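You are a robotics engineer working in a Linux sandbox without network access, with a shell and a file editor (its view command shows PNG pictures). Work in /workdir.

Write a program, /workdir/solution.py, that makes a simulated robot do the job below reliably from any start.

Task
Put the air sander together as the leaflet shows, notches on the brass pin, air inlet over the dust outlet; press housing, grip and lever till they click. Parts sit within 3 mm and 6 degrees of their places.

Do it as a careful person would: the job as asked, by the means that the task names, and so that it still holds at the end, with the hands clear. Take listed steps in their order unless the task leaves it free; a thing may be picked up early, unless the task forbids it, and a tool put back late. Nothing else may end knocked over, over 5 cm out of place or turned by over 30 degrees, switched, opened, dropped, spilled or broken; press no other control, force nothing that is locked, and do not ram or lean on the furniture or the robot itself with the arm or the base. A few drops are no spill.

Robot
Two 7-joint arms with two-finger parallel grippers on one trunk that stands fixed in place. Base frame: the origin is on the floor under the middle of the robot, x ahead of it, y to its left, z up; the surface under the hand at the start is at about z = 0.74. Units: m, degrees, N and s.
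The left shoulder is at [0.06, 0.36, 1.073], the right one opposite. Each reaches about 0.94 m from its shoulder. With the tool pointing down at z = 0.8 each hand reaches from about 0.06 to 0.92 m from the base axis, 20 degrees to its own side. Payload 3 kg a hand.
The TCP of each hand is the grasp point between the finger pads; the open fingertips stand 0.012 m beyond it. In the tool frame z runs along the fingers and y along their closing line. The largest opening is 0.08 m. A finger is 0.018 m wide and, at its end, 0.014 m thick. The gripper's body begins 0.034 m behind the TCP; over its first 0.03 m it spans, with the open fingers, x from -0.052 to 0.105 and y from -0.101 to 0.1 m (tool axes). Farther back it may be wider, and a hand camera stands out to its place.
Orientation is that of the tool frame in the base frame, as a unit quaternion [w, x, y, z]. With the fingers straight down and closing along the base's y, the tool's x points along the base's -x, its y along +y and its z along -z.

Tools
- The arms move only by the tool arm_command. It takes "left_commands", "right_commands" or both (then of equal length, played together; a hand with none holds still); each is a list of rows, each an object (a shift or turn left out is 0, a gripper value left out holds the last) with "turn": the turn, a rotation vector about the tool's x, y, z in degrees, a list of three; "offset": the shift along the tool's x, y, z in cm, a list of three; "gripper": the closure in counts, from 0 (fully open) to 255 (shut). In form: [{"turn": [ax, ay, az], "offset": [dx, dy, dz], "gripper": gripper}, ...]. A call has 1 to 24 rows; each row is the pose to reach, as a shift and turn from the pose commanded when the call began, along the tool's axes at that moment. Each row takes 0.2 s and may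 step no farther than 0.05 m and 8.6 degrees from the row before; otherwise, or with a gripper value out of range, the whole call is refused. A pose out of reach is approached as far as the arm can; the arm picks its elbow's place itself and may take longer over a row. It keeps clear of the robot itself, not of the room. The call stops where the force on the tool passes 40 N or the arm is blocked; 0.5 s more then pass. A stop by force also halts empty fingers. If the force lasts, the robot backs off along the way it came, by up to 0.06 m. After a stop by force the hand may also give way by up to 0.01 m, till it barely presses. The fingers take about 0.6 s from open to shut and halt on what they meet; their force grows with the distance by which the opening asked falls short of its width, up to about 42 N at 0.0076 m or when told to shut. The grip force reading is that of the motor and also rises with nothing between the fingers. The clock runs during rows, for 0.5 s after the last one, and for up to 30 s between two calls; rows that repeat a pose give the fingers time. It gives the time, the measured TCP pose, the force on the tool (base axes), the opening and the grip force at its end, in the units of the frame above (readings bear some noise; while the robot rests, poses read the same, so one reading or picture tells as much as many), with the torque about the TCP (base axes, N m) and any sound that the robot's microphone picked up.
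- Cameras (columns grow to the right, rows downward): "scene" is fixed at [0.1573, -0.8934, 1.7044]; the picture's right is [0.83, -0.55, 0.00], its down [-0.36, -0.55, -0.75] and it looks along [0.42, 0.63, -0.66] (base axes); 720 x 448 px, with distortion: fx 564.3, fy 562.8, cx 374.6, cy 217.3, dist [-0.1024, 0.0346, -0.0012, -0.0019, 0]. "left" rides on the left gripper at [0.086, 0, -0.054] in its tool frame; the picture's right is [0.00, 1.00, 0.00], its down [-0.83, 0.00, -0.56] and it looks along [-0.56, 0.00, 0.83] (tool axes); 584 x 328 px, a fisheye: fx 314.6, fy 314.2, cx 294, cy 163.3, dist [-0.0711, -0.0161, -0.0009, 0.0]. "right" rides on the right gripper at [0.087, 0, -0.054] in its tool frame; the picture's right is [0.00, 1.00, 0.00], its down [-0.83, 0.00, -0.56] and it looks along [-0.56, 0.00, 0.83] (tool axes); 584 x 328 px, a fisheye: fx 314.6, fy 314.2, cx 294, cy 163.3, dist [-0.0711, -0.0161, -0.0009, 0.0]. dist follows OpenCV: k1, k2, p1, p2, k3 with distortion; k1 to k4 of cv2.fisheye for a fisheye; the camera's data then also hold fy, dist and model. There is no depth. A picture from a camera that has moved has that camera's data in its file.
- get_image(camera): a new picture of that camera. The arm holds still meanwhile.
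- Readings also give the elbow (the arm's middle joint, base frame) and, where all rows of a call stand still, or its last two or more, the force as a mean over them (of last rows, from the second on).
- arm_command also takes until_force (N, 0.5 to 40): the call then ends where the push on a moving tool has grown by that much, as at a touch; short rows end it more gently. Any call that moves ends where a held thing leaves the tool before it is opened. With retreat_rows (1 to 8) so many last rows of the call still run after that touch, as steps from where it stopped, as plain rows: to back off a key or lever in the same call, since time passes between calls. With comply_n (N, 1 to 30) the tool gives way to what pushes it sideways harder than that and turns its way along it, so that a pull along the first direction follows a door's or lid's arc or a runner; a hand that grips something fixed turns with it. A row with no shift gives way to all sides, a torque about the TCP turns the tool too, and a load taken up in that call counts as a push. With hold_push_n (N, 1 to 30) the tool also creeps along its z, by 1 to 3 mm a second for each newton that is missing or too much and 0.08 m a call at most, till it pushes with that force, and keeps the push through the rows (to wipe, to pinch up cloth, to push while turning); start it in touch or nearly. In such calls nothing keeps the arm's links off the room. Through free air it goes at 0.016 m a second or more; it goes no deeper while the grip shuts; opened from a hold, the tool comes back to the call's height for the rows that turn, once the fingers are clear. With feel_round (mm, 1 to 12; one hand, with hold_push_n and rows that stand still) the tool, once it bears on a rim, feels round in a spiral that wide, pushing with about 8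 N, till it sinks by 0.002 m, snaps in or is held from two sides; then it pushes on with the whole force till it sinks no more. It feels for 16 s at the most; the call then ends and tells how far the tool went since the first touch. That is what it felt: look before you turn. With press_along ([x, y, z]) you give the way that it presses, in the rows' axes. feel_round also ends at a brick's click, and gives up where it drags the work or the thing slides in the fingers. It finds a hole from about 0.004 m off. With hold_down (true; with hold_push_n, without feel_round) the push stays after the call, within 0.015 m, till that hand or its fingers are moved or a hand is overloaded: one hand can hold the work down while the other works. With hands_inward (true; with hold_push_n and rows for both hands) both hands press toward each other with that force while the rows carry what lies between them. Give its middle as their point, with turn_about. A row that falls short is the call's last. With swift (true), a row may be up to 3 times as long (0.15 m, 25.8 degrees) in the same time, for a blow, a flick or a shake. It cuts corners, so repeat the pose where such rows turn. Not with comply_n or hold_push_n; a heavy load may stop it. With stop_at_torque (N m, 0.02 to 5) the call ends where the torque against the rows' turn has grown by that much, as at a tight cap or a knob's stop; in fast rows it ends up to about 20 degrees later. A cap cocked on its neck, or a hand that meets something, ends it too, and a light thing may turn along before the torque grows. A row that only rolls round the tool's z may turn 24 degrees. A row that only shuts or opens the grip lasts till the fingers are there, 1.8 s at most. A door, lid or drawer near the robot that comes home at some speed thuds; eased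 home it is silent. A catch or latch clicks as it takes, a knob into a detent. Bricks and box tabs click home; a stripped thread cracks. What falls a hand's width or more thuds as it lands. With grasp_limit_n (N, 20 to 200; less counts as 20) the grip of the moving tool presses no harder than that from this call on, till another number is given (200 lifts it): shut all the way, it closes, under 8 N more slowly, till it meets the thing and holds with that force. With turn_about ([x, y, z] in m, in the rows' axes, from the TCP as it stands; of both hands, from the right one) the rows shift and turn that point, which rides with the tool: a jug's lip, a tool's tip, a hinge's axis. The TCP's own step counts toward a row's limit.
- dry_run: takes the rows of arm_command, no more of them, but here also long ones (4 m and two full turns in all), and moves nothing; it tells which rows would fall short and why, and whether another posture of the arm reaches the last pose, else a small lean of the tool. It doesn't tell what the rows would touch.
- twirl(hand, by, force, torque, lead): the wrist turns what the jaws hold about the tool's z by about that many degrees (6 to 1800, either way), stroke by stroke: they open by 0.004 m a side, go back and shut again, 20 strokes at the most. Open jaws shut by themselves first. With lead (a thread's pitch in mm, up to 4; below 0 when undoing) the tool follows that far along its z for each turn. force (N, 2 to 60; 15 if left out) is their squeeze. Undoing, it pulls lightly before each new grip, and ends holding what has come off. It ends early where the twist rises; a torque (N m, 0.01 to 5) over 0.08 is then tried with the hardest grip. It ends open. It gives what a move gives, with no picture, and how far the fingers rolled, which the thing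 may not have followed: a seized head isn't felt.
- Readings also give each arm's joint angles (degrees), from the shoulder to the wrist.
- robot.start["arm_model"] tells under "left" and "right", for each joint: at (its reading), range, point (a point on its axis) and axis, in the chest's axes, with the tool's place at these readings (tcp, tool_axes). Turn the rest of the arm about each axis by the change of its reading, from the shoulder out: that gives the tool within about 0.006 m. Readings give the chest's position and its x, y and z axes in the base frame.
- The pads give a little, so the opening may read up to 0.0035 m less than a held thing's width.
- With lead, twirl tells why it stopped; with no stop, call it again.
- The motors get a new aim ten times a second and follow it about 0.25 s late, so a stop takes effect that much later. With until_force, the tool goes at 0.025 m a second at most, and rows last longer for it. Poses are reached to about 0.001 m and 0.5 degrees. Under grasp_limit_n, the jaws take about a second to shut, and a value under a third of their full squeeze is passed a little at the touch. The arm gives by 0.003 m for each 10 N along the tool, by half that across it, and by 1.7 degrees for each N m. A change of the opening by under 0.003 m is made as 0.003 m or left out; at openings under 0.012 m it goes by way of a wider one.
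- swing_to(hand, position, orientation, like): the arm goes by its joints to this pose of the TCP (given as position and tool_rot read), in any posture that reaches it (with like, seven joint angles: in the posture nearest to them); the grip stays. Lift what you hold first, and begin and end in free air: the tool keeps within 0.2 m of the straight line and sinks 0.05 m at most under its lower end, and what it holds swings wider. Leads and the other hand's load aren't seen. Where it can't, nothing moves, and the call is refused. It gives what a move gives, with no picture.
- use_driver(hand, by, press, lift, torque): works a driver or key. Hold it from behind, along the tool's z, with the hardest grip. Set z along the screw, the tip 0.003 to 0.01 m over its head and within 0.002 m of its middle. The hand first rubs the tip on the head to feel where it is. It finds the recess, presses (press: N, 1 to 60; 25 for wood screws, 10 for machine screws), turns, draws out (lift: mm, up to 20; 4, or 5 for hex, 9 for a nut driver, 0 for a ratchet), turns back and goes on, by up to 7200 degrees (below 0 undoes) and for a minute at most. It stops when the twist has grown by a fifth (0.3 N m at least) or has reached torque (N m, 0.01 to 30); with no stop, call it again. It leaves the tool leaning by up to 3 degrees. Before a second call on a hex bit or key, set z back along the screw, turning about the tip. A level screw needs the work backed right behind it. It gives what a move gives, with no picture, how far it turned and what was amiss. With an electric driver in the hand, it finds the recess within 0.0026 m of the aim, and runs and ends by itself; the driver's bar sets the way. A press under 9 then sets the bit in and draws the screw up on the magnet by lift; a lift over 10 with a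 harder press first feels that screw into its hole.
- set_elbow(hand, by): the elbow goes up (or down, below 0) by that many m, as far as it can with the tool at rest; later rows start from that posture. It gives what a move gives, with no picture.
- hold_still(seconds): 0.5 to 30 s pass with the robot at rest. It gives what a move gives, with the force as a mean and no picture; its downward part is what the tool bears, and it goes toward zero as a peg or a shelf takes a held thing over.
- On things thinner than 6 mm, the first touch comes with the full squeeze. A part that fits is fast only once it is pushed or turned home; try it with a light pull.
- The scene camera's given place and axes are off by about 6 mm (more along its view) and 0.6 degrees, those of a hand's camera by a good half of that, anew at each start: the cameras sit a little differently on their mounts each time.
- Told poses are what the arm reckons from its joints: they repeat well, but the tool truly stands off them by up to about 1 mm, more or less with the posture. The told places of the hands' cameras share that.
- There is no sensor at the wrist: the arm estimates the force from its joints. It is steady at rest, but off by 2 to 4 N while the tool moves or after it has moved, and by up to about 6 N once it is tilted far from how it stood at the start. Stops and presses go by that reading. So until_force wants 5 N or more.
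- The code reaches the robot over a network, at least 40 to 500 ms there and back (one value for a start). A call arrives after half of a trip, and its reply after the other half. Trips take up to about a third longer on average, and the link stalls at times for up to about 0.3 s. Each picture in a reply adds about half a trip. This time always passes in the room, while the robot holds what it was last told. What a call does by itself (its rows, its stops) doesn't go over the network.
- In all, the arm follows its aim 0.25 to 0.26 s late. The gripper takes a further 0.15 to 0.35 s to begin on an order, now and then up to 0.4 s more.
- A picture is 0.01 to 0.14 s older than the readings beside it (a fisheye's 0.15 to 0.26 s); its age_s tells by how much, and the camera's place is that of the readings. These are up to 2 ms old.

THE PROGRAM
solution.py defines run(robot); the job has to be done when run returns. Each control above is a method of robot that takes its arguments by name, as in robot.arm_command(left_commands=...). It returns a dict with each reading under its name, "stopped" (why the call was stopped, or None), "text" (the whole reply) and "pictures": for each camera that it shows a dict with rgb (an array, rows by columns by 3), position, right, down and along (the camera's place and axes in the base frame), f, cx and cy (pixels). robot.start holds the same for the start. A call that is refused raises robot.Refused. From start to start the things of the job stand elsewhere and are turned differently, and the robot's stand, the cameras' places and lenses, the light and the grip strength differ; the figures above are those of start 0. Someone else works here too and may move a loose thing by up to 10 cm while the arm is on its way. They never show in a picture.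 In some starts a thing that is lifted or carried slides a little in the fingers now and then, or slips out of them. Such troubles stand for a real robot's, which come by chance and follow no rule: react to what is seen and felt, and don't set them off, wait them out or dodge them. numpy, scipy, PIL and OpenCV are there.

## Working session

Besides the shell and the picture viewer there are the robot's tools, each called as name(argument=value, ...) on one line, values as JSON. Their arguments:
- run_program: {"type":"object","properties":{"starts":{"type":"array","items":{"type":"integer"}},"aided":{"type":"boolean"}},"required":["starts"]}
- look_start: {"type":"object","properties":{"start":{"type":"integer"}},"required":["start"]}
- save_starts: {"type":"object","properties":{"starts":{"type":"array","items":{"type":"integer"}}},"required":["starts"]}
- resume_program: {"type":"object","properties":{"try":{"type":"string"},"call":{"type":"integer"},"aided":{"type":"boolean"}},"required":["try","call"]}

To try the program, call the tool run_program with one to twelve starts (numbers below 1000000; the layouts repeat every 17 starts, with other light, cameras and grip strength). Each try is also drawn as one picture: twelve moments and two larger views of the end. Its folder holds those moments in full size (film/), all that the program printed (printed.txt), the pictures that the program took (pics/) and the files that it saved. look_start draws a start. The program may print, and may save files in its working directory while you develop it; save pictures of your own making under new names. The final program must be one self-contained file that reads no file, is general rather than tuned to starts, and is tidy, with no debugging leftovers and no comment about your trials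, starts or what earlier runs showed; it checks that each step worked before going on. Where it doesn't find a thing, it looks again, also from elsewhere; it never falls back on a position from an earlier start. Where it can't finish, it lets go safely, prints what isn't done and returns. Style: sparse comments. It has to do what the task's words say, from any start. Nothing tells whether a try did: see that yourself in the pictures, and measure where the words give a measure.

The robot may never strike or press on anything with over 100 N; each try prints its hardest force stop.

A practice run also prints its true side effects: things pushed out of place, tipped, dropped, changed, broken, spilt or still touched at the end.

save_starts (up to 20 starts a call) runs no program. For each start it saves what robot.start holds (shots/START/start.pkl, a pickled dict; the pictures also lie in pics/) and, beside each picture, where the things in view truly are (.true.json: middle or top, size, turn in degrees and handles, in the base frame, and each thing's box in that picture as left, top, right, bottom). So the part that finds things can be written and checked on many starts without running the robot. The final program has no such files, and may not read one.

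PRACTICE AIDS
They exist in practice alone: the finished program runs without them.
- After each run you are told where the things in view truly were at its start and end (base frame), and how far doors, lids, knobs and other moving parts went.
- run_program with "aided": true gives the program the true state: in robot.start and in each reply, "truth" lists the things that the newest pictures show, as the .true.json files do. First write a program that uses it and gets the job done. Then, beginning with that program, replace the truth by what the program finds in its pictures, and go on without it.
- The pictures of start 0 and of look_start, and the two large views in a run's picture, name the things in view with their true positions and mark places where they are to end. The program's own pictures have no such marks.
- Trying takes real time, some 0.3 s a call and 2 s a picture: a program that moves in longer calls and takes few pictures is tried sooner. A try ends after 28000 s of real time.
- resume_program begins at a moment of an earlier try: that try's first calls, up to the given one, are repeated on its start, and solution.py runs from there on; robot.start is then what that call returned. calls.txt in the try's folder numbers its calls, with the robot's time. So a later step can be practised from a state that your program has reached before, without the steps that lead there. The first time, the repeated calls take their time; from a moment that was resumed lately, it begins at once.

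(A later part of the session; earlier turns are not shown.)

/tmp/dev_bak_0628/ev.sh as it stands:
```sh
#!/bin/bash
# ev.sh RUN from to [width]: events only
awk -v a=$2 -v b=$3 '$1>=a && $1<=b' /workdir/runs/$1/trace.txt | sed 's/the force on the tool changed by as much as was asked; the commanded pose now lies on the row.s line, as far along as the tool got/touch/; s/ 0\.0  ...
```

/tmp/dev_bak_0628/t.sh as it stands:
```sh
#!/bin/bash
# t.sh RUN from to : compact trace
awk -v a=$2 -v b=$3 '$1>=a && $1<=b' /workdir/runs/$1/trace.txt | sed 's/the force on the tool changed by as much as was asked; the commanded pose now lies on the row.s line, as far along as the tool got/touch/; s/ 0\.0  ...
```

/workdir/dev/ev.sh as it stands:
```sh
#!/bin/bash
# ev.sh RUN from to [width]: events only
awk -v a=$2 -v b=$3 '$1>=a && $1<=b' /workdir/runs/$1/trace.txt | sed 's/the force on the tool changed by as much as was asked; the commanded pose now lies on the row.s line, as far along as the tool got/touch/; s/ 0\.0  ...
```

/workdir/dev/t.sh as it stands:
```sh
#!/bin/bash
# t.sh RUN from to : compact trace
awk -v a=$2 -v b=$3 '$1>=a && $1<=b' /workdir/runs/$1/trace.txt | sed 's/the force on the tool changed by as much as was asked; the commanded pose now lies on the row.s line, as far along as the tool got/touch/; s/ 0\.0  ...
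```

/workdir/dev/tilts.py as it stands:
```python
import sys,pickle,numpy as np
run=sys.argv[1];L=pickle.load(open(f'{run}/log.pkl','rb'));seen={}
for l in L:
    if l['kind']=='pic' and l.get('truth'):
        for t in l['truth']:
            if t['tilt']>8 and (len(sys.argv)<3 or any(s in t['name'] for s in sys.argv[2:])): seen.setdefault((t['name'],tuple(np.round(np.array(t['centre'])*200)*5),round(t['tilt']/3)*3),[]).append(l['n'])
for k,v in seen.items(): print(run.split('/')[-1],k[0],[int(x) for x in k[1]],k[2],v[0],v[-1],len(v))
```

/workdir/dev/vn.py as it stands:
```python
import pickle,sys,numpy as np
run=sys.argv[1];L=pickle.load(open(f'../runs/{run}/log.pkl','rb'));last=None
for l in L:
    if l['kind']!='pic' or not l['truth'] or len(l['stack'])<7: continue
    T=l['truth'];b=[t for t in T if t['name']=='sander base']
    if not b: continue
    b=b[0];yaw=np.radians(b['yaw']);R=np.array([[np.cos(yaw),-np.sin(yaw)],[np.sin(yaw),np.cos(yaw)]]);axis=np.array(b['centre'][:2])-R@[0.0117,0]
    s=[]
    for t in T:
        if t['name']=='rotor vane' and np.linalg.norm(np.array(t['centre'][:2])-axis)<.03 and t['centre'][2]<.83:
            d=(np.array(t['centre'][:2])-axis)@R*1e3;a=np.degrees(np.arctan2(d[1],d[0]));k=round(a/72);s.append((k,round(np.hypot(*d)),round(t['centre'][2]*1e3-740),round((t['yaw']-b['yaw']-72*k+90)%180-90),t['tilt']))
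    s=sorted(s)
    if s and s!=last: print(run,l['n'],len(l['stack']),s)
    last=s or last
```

```bash
cd /workdir/dev; for r in ../runs/027_*; do python3 fin.py $(basename $r); done | grep "!"; a=$(grep "Dropped('the vane" ../runs/027_start85/trace.txt | head -1 | awk '{print $1}'); ./ev.sh 027_start85 $((a-12)) $((a+330)) 150 | head -60; python3 tilts.py ../runs/027_start85 vane | tail -8
```

```text
027_start81 12 bea1/0 pla1/-1 pla0/0 cyl1/1 gri1/0 van1/1 van2/2 van4/5! van1/-2 van1/0 hou1/1 rot1/1
 276 > pick vane[767 -232 746 | 91.2] right Grip([3 1 29 | 0 0 -4.0] w2/28 c2 0)
 287 ! stopped in row 4 (right hand): the held thing left the tool; the commanded pose is now the measured one heard: thud
 287 X advance Dropped('the vane has slipped out of the fingers')
 287 > search vane
 305 > relocate vane[732 -215 749 | 0 0 90.0] (view301 view305)
 305 locate vane -> ([745 -227 747 | 87 14 -101.2] 1.00)
 305 = relocate -> True
 313 > relocate vane[721 -228 742 | 87 14 78.8] (view309 view313)
 313 locate vane -> ([721 -228 742 | 86 18 77.4] 0.99)
 313 = relocate -> True
 313 > make_way vane[721 -228 742 | 86 18 77.4] vane 4
 313 X advance Trouble('the vane cannot be reached')
 317 > pick vane[768 -272 746 | 91.2] right Grip([3 0 29 | 0.0] w2/28 c1 0)
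 343 = examine -> [665 -29 790 | 45.5]
 352 > relocate vane[721 -228 742 | 86 18 77.4] (view348 view352)
 352 locate vane -> ([721 -228 743 | -92 -18 -77.2] 0.97)
 352 = relocate -> True
 352 > make_way vane[721 -228 742 | -92 -18 -77.2] vane 5
 352 > survey 
 379 X advance Trouble('the vane cannot be reached')
 390 > relocate vane[721 -228 742 | -92 -18 -77.2] (view386 view390)
 390 locate vane -> ([745 -228 748 | -93 -15 103.0] 0.99)
 390 = relocate -> True
 390 > make_way vane[721 -228 742 | -93 -15 -77.0] vane 5
 390 > survey 
 417 X advance Trouble('the vane cannot be reached')
 429 > relocate vane[721 -228 742 | -93 -15 -77.0] (view425 view429)
 429 locate vane -> ([721 -228 742 | -93 -18 -76.2] 0.98)
 429 = relocate -> True
 429 > make_way vane[721 -228 742 | -93 -18 -76.2] vane 5
 429 > survey 
 455 X advance Trouble('the vane cannot be reached')
 467 > relocate vane[721 -228 742 | -93 -18 -76.2] (view463 view467)
 467 locate vane -> ([721 -228 743 | -93 -19 -76.8] 0.99)
 467 = relocate -> True
 467 > make_way vane[721 -228 742 | -93 -19 -76.8] vane 5
 467 > survey 
 493 X advance Trouble('the vane cannot be reached')
 505 > relocate vane[721 -228 742 | -93 -19 -76.8] (view501 view505)
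 505 locate vane -> ([721 -228 742 | 90 7 80.2] 0.97)
 505 = relocate -> True
 505 > make_way vane[721 -228 741 | 90 7 80.2] vane 5
 505 > pick vane[721 -228 741 | 90 7 80.2] right Grip([0 12 9 | -90 -76 0.0] w9/20 c2 0)
 514 > put_aside right
 531 > relocate vane[695 -420 742 | 134 0 91.3] (view527 view531)
 531 locate vane -> ([713 -403 741 | -45 0 90.0] 0.99)
 531 = relocate -> True
 531 > pick vane[713 -403 741 | -45 0 90.0] right Grip([-0 10 28 | 90 90 0.0] w9/20 c8 0)
 540 > hand_over right vane 5
 575 = examine -> [651 -28 790 | 117.7]
 580 > pick plate[563 99 740 | -99.7] left Grip([0 0 15 | 0.0] w47/68 c0 0)
 611 = examine -> [657 -38 816 | -96 0 -0.0]
 616 > pick bearing[737 240 740 | 0.0] left Grip([0 0 14 | -60.0] w22/43 c0 90)
027_start85 rotor vane [735, -230, 745] 105 291 509 47
027_start85 rotor vane [705, -415, 740] 90 527 535 3
027_start85 rotor vane [650, -25, 870] 180 564 564 1
027_start85 rotor vane [650, -30, 805] 180 575 849 41
```

```bash
cd /workdir/dev; for r in 027_start84 027_start78; do a=$(grep "does not go on" ../runs/$r/trace.txt | head -1 | awk '{print $1}'); ./t.sh $r $((a-26)) $((a)) ; done
```

```text
 106 fit <lambda> view106 d [-0.01 -0.03 -0.95 | -0.7 -0.3 0.0] 0.66
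 106 fit base_edges view106 d [-0.58 0.50 0.00 | -0.1] 0.99
 106 = aim_point -> [612.57 -79.58 780.00 | -90.8]
 109 = lower 1.50 13 -> 32.55
 112 fit <lambda> view112 d [0.50 0.01 -0.28 | -0.1 1.1 0.0] 0.70
 112 fit <lambda> view112 d [0.11 0.01 0.06 | -0.1 1.4 0.0] 0.70
 112 fit base_edges view112 d [0.22 -0.47 0.00 | 0.2] 1.00
 112 = aim_point -> [612.10 -79.79 780.00 | -90.6]
 119 = lower 1.50 13 -> 33.31
 122 fit <lambda> view122 d [1.66 0.02 -0.61 | 1.1 4.8 0.0] 0.76
 122 fit <lambda> view122 d [0.22 0.02 0.48 | -0.3 5.5 -0.0] 0.74
 122 fit base_edges view122 d [-0.47 -1.12 0.00 | 0.9] 1.00
 122 = aim_point -> [610.99 -79.31 780.00 | -89.7]
 128 = lower 1.50 13 -> 33.93
 129 X insert Trouble('the lower end plate does not go on')
 129 X advance Trouble('the lower end plate does not go on')
 129 > put_aside left
 191 settle cylinder -> ([720.21 319.22 740.00 | -95.2] 0.86)
 191 notch view191 -> ([720.21 319.22 740.00 | -95.2] 0.62)
 191 > pick cylinder[720.21 319.22 740.00 | -95.2] left Grip([0.00 0.00 24.00 | -10.0] w47/68 c1.4 0)
 195 settle cylinder -> ([720.77 319.71 740.00 | -93.3] 0.86)
 200 = lower 2.50 7 [ 0 0 1000] -> -0.13
 202 fit cylinder_edges view202 d [0.21 0.07 -0.00 | -0.1 0.0 -0.0] 1.00
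 203 > insert left cylinder 0
 210 fit <lambda> view210 d [-1.92 -0.03 -3.74 | -1.0 -1.4 -0.0] 0.50
 210 fit <lambda> view210 d [-0.28 -0.05 -4.29 | -0.2 0.2 -0.0] 0.33
 210 fit base_edges view210 d [0.30 0.13 0.00 | 0.0] 1.00
 210 = aim_point -> [486.38 78.59 790.00 | -162.4]
 216 = lower 1.50 13 -> 5.50
 217 X insert Trouble('the cylinder does not go on')
 217 X advance Trouble('the cylinder does not go on')
 217 > put_aside left
```

```bash
cd /workdir; ls; ls dev; wc -l dev/m*.py solution.py; cat dev/build.sh
```

```text
dev
pics
runs
shots
solution.py
start0
a.png
at.py
b1.py
b2.py
bak
build.sh
c.png
calL.npy
cal_005_start0_left.npy
cal_005_start0_right.npy
cal_005_start3_left.npy
cal_005_start3_right.npy
cal_005_start9_left.npy
cal_005_start9_right.npy
calls.py
chaos.py
chaos.sh
chaos_old.py
col.py
col2.py
cyl.py
d.png
d1.py
dv.py
e1.py
e2.py
e3.py
e4.py
e5.py
e6.py
ed.py
ev.sh
ex1.py
ex2.py
ex3.py
ex4.py
ex5.py
ex6.py
ex7.py
ex8.py
ex9.txt
exp.sh
exr.py
f1.py
f2.py
f3.py
fin.py
g1.py
g2.py
g3.py
g4.py
g5.py
g6.py
gr.py
h1.py
h2.py
hj.py
k1.py
k2.py
l1.py
l2.py
l3.py
l4.py
lay.py
lib0.py
lib1.py
m0.png
m12.png
m1_geom.py
m2_view.py
m3_parts.py
m4.png
m4_find.py
m5_arm.py
m6_plan.py
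m7_job.py
m8.png
m8_run.py
mont.py
moves.py
n1.py
n2.py
ob.py
old1
old2
old3
p1.py
p2.py
p3.py
p4.py
p5.py
p6.py
pics.py
res.sh
s1.py
sides.py
sl.py
sl2.py
sl2.txt
slips.py
slips2.py
st.py
sv.py
t.sh
tab.py
tail_dev.py
tilts.py
tr.py
v0.py
v1.py
v2.py
v3.py
v4.py
v5.py
v6.py
v7.py
v8.py
v9.py
vanes.pkl
vd.py
vl.py
vn.py
vs.py
vs.txt
   150 dev/m1_geom.py
   295 dev/m2_view.py
   173 dev/m3_parts.py
   341 dev/m4_find.py
   200 dev/m5_arm.py
   240 dev/m6_plan.py
   852 dev/m7_job.py
    11 dev/m8_run.py
    13 dev/mont.py
    14 dev/moves.py
  2354 solution.py
  4643 total
#!/bin/bash
cd /workdir/dev
cat m1_geom.py m2_view.py m3_parts.py m4_find.py m5_arm.py m6_plan.py m7_job.py m8_run.py > /workdir/solution.py
[ "$1" = final ] || cat tail_dev.py >> /workdir/solution.py
python3 -m py_compile /workdir/solution.py && wc -l /workdir/solution.py; rm -rf /workdir/__pycache__
```

```bash
cd /workdir/dev; python3 vn.py 027_start81 | tail -30; ls ../runs | tail -30
```

```text
027_start81 306 7 [(-1, 13, 63, 1, 0), (0, 13, 63, 0, 0), (1, 14, 63, 1, 0), (2, 13, 63, 0, 0)]
027_start81 327 7 [(-2, 12, 63, 1, 0), (-1, 14, 63, 2, 0), (0, 16, 63, 5, 0), (1, 13, 63, -2, 0), (2, 12, 63, 0, 0)]
027_start81 456 11 [(-2, 12, 63, 1, 0), (-1, 14, 63, 2, 0), (0, 17, 63, 5, 0), (1, 13, 63, -2, 0), (2, 11, 63, 0, 0)]
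024_start58
024_start59
024_start60
024_start61
024_start62
025_start61
026_start63
026_start64
026_start65
026_start66
026_start67
026_start68
026_start69
026_start70
026_start71
026_start72
026_start73
026_start74
027_start75
027_start76
027_start77
027_start78
027_start79
027_start80
027_start81
027_start82
027_start83
027_start84
027_start85
027_start86
```

```bash
cd /workdir/dev; cat m7_job.py | sed -n 1,430p
```

```text
# ---------------------------------------------------------------- the bench and the hands on it

class Thing:
    """A loose part.

    One that is in doubt has to be seen from two sides; one whose pose is rough is moved to open mat before it is fitted.
    """

    def __init__(self, kind, pose, in_doubt=False, staged=False):
        self.kind = kind
        self.pose = pose
        self.in_doubt = in_doubt
        self.staged = staged
        self.rough = self.askew
        self.put_off = 0

    @property
    def middle(self):
        return self.pose @ middle_of(self.kind)

    @property
    def askew(self):
        return askew(self.kind, self.pose)


class Load:
    """A part in the fingers."""

    def __init__(self, kind, held, grip):
        self.kind = kind
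        self.held = self.first_held = held
        self.grip = grip
        self.width = grip.width
        self.steady = True
        self.marks = moved(held, vane_tip_edges(carry(inverse(held), place_of(MOUNT)))) if kind == 'vane' else None

    def learn(self, view):
        """Notes how the part looks in the fingers while it still rests where it was taken."""
        pose, share = fit(EDGES[self.kind], view.hand @ self.held, [view], (1.5, 1.5, 0, 0, 0, 2), (4, 3, 2))
        if share > 0.6:
            self.held = self.first_held = inverse(view.hand) @ pose
        self.marks = learn_edges(view, partial(held_edges, self.kind), self.held)

    def follow(self, view):
        """Measures how the part has shifted in the fingers since then; a large shift is mostly a slide downward."""
        measure = partial(fit, lambda eye: self.marks, self.held @ inverse(self.first_held), [view],
                          reaches=(11, 6, 4, 3, 2, 2), held=True)
        vane = self.kind == 'vane'
        sigma = {'vane': (1.5, 0.5, 0, 0, 0, 0), 'lever': (2, 0.2, 2, 0, 3, 0)}.get(self.kind, (2, 0.2, 2, 0.3, 2, 3))
        slide, share = measure(sigma)
        if slide[0 if vane else 2, 3] < -1.1 * MM:
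            slide, share = measure((0.4, sigma[1], 4, *sigma[3:]))
        self.steady = share > 0.45 and np.linalg.norm(place_of(slide)) < 6 * MM and lean(slide) < 3.5
        if share > (0.8 if vane else 0.4):
            self.held = slide @ self.first_held
            overlap = self.held[2, 3] / MM + HEIGHTS[self.kind] + 12
            if overlap < 3.5 or (vane and slide[0, 3] > 1.8 * MM):
                raise Trouble(f'the {self.kind} has slid in the fingers')

    def solids(self, hand):
        return solids_of(self.kind, hand @ self.held)


class Bench:
    """Knows where everything is, and moves the hands about to look."""

    def __init__(self, robot):
        self.arms = [Arm(robot, side) for side in HANDS]
        self.loose = []
        self.base = None
        self.stack = []
        self.stand = None
        self.furniture = np.zeros((0, 3))
        self.screens = []
        self.spots = np.zeros((0, 2))
        self.surveys = 0
        self.duds = []
        self.last_seen = None

    def stack_solids(self):
        return [solid for kind, seat in self.stack for solid in solids_of(kind, self.base @ seat)]

    def sander_solids(self):
        return [] if self.base is None else solids_of('base', self.base) + self.stack_solids()

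    def loose_solids(self, without=()):
        return [solid for thing in self.loose if thing not in without for solid in solids_of(thing.kind, thing.pose)]

    def posts(self, level):
        """The shaft and the pin above a height in mm."""
        return [carry(self.base, np.maximum(post, (-1, -1, level * MM))) for post in (SHAFT, PIN)]

    def obstacles(self, without=()):
        things = [(thing.kind, thing.pose) for thing in self.loose if thing not in without]
        things += [('stand', self.stand), ('base', self.base), *((kind, self.base @ seat) for kind, seat in self.stack)]
        return np.vstack([self.furniture, *(carry(pose, SKINS[kind]) for kind, pose in things if pose is not None)])

    def lookalikes(self, kind, without=()):
        """Solids that cover whatever might be taken for a part of this kind."""
        solids = self.screens + self.loose_solids(without)
        if kind == 'vane':
            return solids + [carry(self.base @ seat, block((-6, 6), (-1.5, 1.5), (22, 25)))
                             for other, seat in self.stack if other == kind]
        sander = self.sander_solids()
        return solids + {'plate': sander[2:], 'rotor': sander[2:], 'cylinder': sander, 'grip': sander[:2]}.get(kind, [])

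    def missing(self, kind):
        return COUNTS[kind] - sum(thing.kind == kind for thing in self.loose) - sum(entry[0] == kind for entry in self.stack)

    def on_sander(self, pose):
        return self.base is not None and apart(pose, self.base) < 60 * MM

    def on_stand(self, thing):
        return self.stand is not None and np.all(np.abs((inverse(self.stand) @ thing.middle)[:2, 3]) < (101 * MM, 23.5 * MM))

    def pockets(self):
        return [] if self.stand is None else [self.stand @ pocket for pocket in POCKETS]

    def pocket_of(self, thing):
        upright = thing.kind == 'vane' and not thing.askew
        return next((pocket for pocket in self.pockets() if upright and apart(pocket, thing.pose) < 5 * MM), None)

    def park(self, arm):
        if not arm.parked:
            self.cross(arm, RESTS[arm.side])

    def cross(self, arm, target):
        """Lifts the hand to cruising height and takes it over to the target, round the leaflet."""
        if arm.aim[2, 3] < CRUISE - MM:
            with suppress(FellShort):
                if arm.aim[2, 3] < TABLE + 0.08:
                    arm.move(arm.aim @ shift(z=40 * MM), 15)
            with suppress(FellShort):
                arm.move(raised(arm.aim, (CRUISE - arm.aim[2, 3]) / MM))
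        target = raised(target, max(0.0, CRUISE - target[2, 3]) / MM)
        if min(clearance(pose, 80, self.furniture) for pose in arm.line(target, 30)) < 20:
            nearest = min(arm.aim[0, 3], target[0, 3], 0.72) - 0.1
            for end in (arm.aim, target):
                arm.swing(shift(nearest - end[0, 3]) @ end)
        arm.swing(target)

    def travel(self, arm, target, opening=None):
        for other in self.arms:
            if other is not arm:
                self.park(other)
        try:
            if apart(arm.aim, target) > 12 * MM or angle_between(arm.aim, target) > 12:
                self.cross(arm, target)
            arm.move(target, 10 if target[2, 3] < min(CRUISE, arm.aim[2, 3]) else 25, opening)
        except Dropped:
            raise
        except Trouble:
            arm.snags.append(target)
            raise

    def views_of(self, place, height, arms=None, tried=None, distance=0):
        """Takes pictures of a place from about this height, each from another side; yields (arm, view)."""
        tried = [] if tried is None else tried

        def ease(option):
            arm, yaw, back, pose = option
            if any(angle_between(pose, old) < 50 for old in tried):
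                return math.inf
            opposite = bool(tried) and angle_between(pose, tried[-1]) > 125
            return arm.strain(pose) + abs(back - distance) / 25 + abs(wrap(yaw)) / 90 + 2 * arm.parked + opposite

        def sight(option):
            return crowding(clearance(option[3], 80, points) - 10) + 4 * self.screened(place, option[3])

        ahead = 0.68 * (height + 54) - 86
        options = [(arm, yaw, back, shift(*place) @ turn(yaw) @ shift(-(ahead + back) * MM, 0, height * MM))
                   for arm in arms or self.arms for yaw in range(0, 360, 30) for back in (0, 50, 100)]
        while True:
            points = self.obstacles()
            option, _ = cheapest(options, ease, sight)
            if option is None:
                return
            arm, _, _, pose = option
            tried.append(pose)
            try:
                self.travel(arm, pose, None if arm.load else 80)
            except FellShort:
                continue
            yield arm, arm.look()

    def screened(self, place, hand):
        """Whether the sander stands between the hand's camera and a place beside it."""
        if self.base is None or apart(shift(*place), self.base) < 30 * MM:
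            return False
        x, y, z = carry(inverse(self.base), np.linspace(place, place_of(hand @ MOUNT), 30)).T / MM
        return bool(np.any((np.hypot(x, y) < 45) & (z > 25) & (z < 110)))

    def survey(self):
        """Looks over the whole bench and notes where everything is; each time from slightly other places."""
        views, again = [], self.surveys
        self.surveys += 1
        for arm, spots in zip(self.arms[::-1], (((0.62, -0.28), (0.38, -0.25)),
                                                ((0.38, 0.28), (0.38, 0.0), (0.62, 0.0), (0.62, 0.3)))):
            for x, y in spots:
                self.travel(arm, shift(x - 0.04 * math.sin(again), y + 0.06 * math.sin(2 * again), TABLE + 0.3), 80)
                views.append(arm.look())
        self.update(*views)
        self.map_bench(views)
        return views

    def map_bench(self, views):
        self.furniture, self.screens, self.spots = furniture(views, self.sander_solids() + self.loose_solids())

    def letdowns(self, pose):
        """How often a part was looked for in vain at this place."""
        return sum(apart(pose, dud) < 15 * MM for dud in self.duds)

    def move_stand(self, pose):
        for thing in filter(self.on_stand, self.loose):
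            thing.pose = pose @ inverse(self.stand) @ thing.pose
        self.stand = pose

    def update_stand(self, view):
        """Brings the stand's pose up to date with a view, and notes the vanes that it shows in the pockets."""
        pose, trust = find_stand(view, self.stand, self.sander_solids())
        if pose is None:
            return
        if self.stand is None or trust > 0.6 or apart(pose, self.stand) > 15 * MM:
            self.move_stand(pose)
        for pocket in POCKETS:
            vane = Thing('vane', self.stand @ pocket)
            known = any(apart(thing.middle, vane.pose) < 8 * MM for thing in self.loose)
            if not known and self.missing('vane') > 0 and pocket_fill(view, pose @ pocket) > 0.7 and self.letdowns(vane.pose) < 2:
                self.loose.append(vane)

    def update(self, *views):
        """Brings the places of the base, the stand and the loose parts up to date with these views."""
        found = merge([sighting for view in views for sighting in detect(view)])
        for _, pose, trust in [sighting for sighting in found if sighting[0] == 'base'][:1]:
            if self.base is None or (apart(pose, self.base) > 8 * MM and trust > 0.3):
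                self.base = pose
        for kind, pose, trust in found:
            if kind == 'base' or trust < 0.27 or self.on_sander(pose) or self.letdowns(pose) > 1:
                continue
            seen = Thing(kind, pose, in_doubt=bool(self.stack) and kind in TWO_FACED)
            known = sorted((thing for thing in self.loose if thing.kind == kind), key=lambda thing: apart(thing.pose, pose))
            if known and apart(known[0].middle, seen.middle) < (25 if known[0].askew else 8) * MM:
                continue
            gone = [thing for thing in known if apart(thing.pose, pose) < 0.15 and any(self.vacated(view, thing) for view in views)]
            if self.missing(kind) > 0 and not gone:
                self.loose.append(seen)
            elif gone or (COUNTS[kind] == 1 and known and trust > 0.6 and len(views) == 1):
                thing = (gone or known)[0]
                thing.pose, thing.in_doubt, thing.rough = pose, thing.in_doubt or thing.rough, False
        for view in sorted(views, key=lambda view: -find_stand(view)[1]) if len(views) > 1 else views:
            self.update_stand(view)

    def vacated(self, view, thing):
        hidden = self.sander_solids() + self.loose_solids([other for other in self.loose if other.kind == thing.kind])
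        pixels = view.project(carry(thing.pose, ring(1, HEIGHTS[thing.kind])))
        return (not thing.askew and in_mask(view.unhidden(hidden, view.clear), pixels).all()
                and settle(thing.kind, thing.pose, view)[1] < 0.45)

    def confirm(self, thing, view):
        """Refines the pose of a part that rests in the usual way, a vane in its pocket; tells whether it does."""
        pocket = self.pocket_of(thing)
        if thing.askew or (thing.kind == 'vane' and pocket is None):
            return False
        pose, share = settle(thing.kind, thing.pose if pocket is None else pocket, view, 6 if pocket is None else 4, True)
        if share < 0.7 or (pocket is not None and not pocket_fill(view, pocket) > 0.6):
            return False
        thing.pose = pose
        if thing.kind in ('plate', 'cylinder'):
            notched, plainness = find_notch(view, pose, HEIGHTS[thing.kind])
            return plainness > 0.15 and angle_between(notched, pose) < 6
        return True

    def relocate(self, thing, views):
        """Finds from two views how a part lies; tells whether it is there."""
        kind = thing.kind
        others = [other for other in self.loose if other is not thing]
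        for pocket in self.pockets() if kind == 'vane' else ():
            if (apart(pocket, thing.middle) < 30 * MM and all(apart(pocket, other.middle) > 8 * MM for other in others)
                    and all(pocket_fill(view, pocket) > 0.8 and settle(kind, pocket, view)[1] > 0.7 for view in views)):
                thing.pose = pocket
                return True
        pose, share = locate(kind, place_of(thing.middle), views, self.lookalikes(kind, (thing,)))
        if share < (0.58 if kind == 'housing' or self.letdowns(thing.middle) else 0.7):
            return False
        if kind in REVERSIBLE and pose[2, 2] < 0:
            pose = pose @ turned_over(kind)
        gap = (lowest(kind, pose) - TABLE) / MM - 6 * self.on_stand(Thing(kind, pose))
        if gap > 70 and not self.on_sander(pose):
            return False
        thing.pose = raised(pose, -gap if abs(gap) < 4 else 0)
        return True

    def inspect(self, thing):
        """Looks closely at a part till its pose is certain; tells whether it is there."""
        kind, middle, views = thing.kind, thing.middle, []
        if self.on_sander(middle):
            looks = self.views_of(place_of(middle), 100, distance=100 * (COLOURS[kind] not in ('red', 'teal')))
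        else:
            looks = self.views_of(np.array([*middle[:2, 3], TABLE]), 115 + HEIGHTS[kind])
        certain = located = False
        for _, view in itertools.islice(looks, 3):
            views.append(view)
            self.update(view)
            if apart(thing.middle, middle) > 45 * MM:
                return self.inspect(thing)
            certain = not thing.in_doubt and self.confirm(thing, view)
            if not certain and len(views) > 1:
                if self.relocate(thing, views[-2:]):
                    located, thing.in_doubt = True, False
                    certain = kind == 'vane' or thing.askew or self.confirm(thing, view)
                elif not located and self.vacated(view, thing):
                    break
                else:
                    certain = len(views) > 2 and self.confirm(thing, view)
            if certain:
                break
        thing.in_doubt, thing.rough = False, thing.askew or not certain
        if not (certain or located):
            self.loose.remove(thing)
            self.duds.append(middle)
        return certain or located

    def follow_hunches(self, kind, views):
        """Looks closely wherever these views show the colour of a missing part; tells whether it was found."""
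        spots = [shift(*spot) for spot in hunches(kind, views, self.lookalikes(kind), self.last_seen, self.base)]
        spots = sorted(spots, key=self.letdowns)[:3] + [self.base @ STEPS[len(self.stack)].seat @ shift(z=25 * MM)]
        for spot in spots:
            if self.missing(kind) > 0 and self.letdowns(spot) < 2:
                self.loose.append(Thing(kind, spot @ turn(0, 0, 90) @ inverse(middle_of(kind)), in_doubt=True))
                self.inspect(self.loose[-1])
        return self.missing(kind) <= 0

    def search(self, kind):
        """Looks for a missing part from high up: first round where it was last seen, then all over the bench."""
        views = []
        for _, view in itertools.islice(self.views_of(np.array([*self.last_seen[:2], TABLE]), 290), 3):
            views.append(view)
            self.update(view)
            if self.missing(kind) <= 0:
                return
        for _ in range(2):
            if self.follow_hunches(kind, views):
                return
            views = views + self.survey()
        self.follow_hunches(kind, views)

    def find(self, kind):
        """A part of this kind with its pose made certain; one that has strayed comes first."""
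        for _ in range(6):
            if self.missing(kind) > 0:
                self.search(kind)
            choices = [thing for thing in self.loose if thing.kind == kind]
            if not choices:
                break
            thing = min(choices, key=lambda thing: (not self.on_sander(thing.pose), thing.put_off, not thing.staged,
                                                    self.pocket_of(thing) is not None, thing.pose[0, 3] - 0.2 * thing.pose[1, 3]))
            self.last_seen = place_of(thing.middle)
            if self.inspect(thing):
                return thing
        raise Missing(f'no {kind} can be found')

    def calibrate(self, arm):
        """Finds how the camera sits on the hand, and the bench's height, from views all round the base."""
        views, poses = [], []
        middle = shift(*place_of(self.base)) @ turn(easy_yaw(arm.side, raised(self.base, 130)))
        for yaw, ahead, up, pitch in ((0, 0, 210, 0), (-120, 0, 135, 0), (-60, 0, 135, 0), (-40, -40, 150, -25),
                                      (0, 0, 135, 0), (40, 30, 150, 20), (60, -40, 150, -25), (120, 0, 135, 0)):
            pose = middle @ turn(yaw) @ shift(ahead * MM, 0, up * MM) @ turn(0, pitch)
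            if reaches(arm.side, pose) and clearance(pose, 80, self.obstacles()) > 15:
                if views:
                    arm.swing(pose)
                self.travel(arm, pose)
                views.append(arm.look())
                guess = sweep(views[-1], bare_base_edges, self.base, 12, step=2)
                found, share = fit(bare_base_edges, guess, views[-1:], (5, 5, 5, 1, 1, 0))
                if share < 0.5:
                    raise Trouble('the base is not where it was')
                poses.append(found)
        if len(views) < 4:
            raise Trouble('there is no room to look at the base')
        yaws = range(0, 360, 3)
        yaw = yaws[np.argmax([sum(contrast(view, pointer_edges, pose @ turn(yaw))[0] for view, pose in zip(views, poses))
                              for yaw in yaws])]
        base, share = calibrate_camera(views, [pose @ turn(yaw) for pose in poses], self.base @ turn(yaw))
        if share < 0.7:
            arm.mounting[:] = 0
            raise Trouble('the views of the base do not agree')
        arm.set_height_error(base[2, 3] - TABLE)
        self.base = on_table('base', base[:2, 3], heading(base))

    def locate_base(self, view, hidden=()):
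        """Refines the base's pose from a view; tells whether it is about where it was thought to be."""
        hidden = [*hidden, *self.stack_solids()]
        for span in (0, 9):
            guess = sweep(view, base_edges, self.base, span, step=1.5, hidden=hidden)
            pose, share = fit(base_edges, guess, [view], (3, 3, 0, 0, 0, 1), (6, 3, 2), hidden)
            if share > 0.7:
                self.base = pose
                return True
        return False

    def find_base(self, arm):
        """Looks for the base from above and from several sides, after it has moved."""
        for _, view in self.views_of(place_of(self.base), 250, [arm]):
            hidden = arm.load.solids(view.hand) if arm.load else []
            for _, pose, _ in merge(detect(view, ('base',), hidden))[:1]:
                self.base = pose
                if self.locate_base(view, hidden) and contrast(view, outlet_edges, self.base, hidden=hidden)[0] > 0.6:
                    return
        raise Trouble('the base cannot be found')


# ---------------------------------------------------------------- the job

class Job(Bench):
    def __init__(self, robot):
        super().__init__(robot)
        self.brought = False
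        self.jams = 0
        self.drawn = 0.0

    def best_grip(self, thing, grips, step=None, without=(), sequel=lambda grip: 0):
        """The easiest of these grips, as (arm, grip with its whole cost), or None; a step's seat has to be in reach too."""
        points = self.obstacles((thing, *without))
        points = points[np.linalg.norm(points[:, :2] - thing.pose[:2, 3], axis=1) < 0.3]
        snug = step is None or thing.kind == 'vane' or self.on_sander(thing.pose)

        def reach(option):
```

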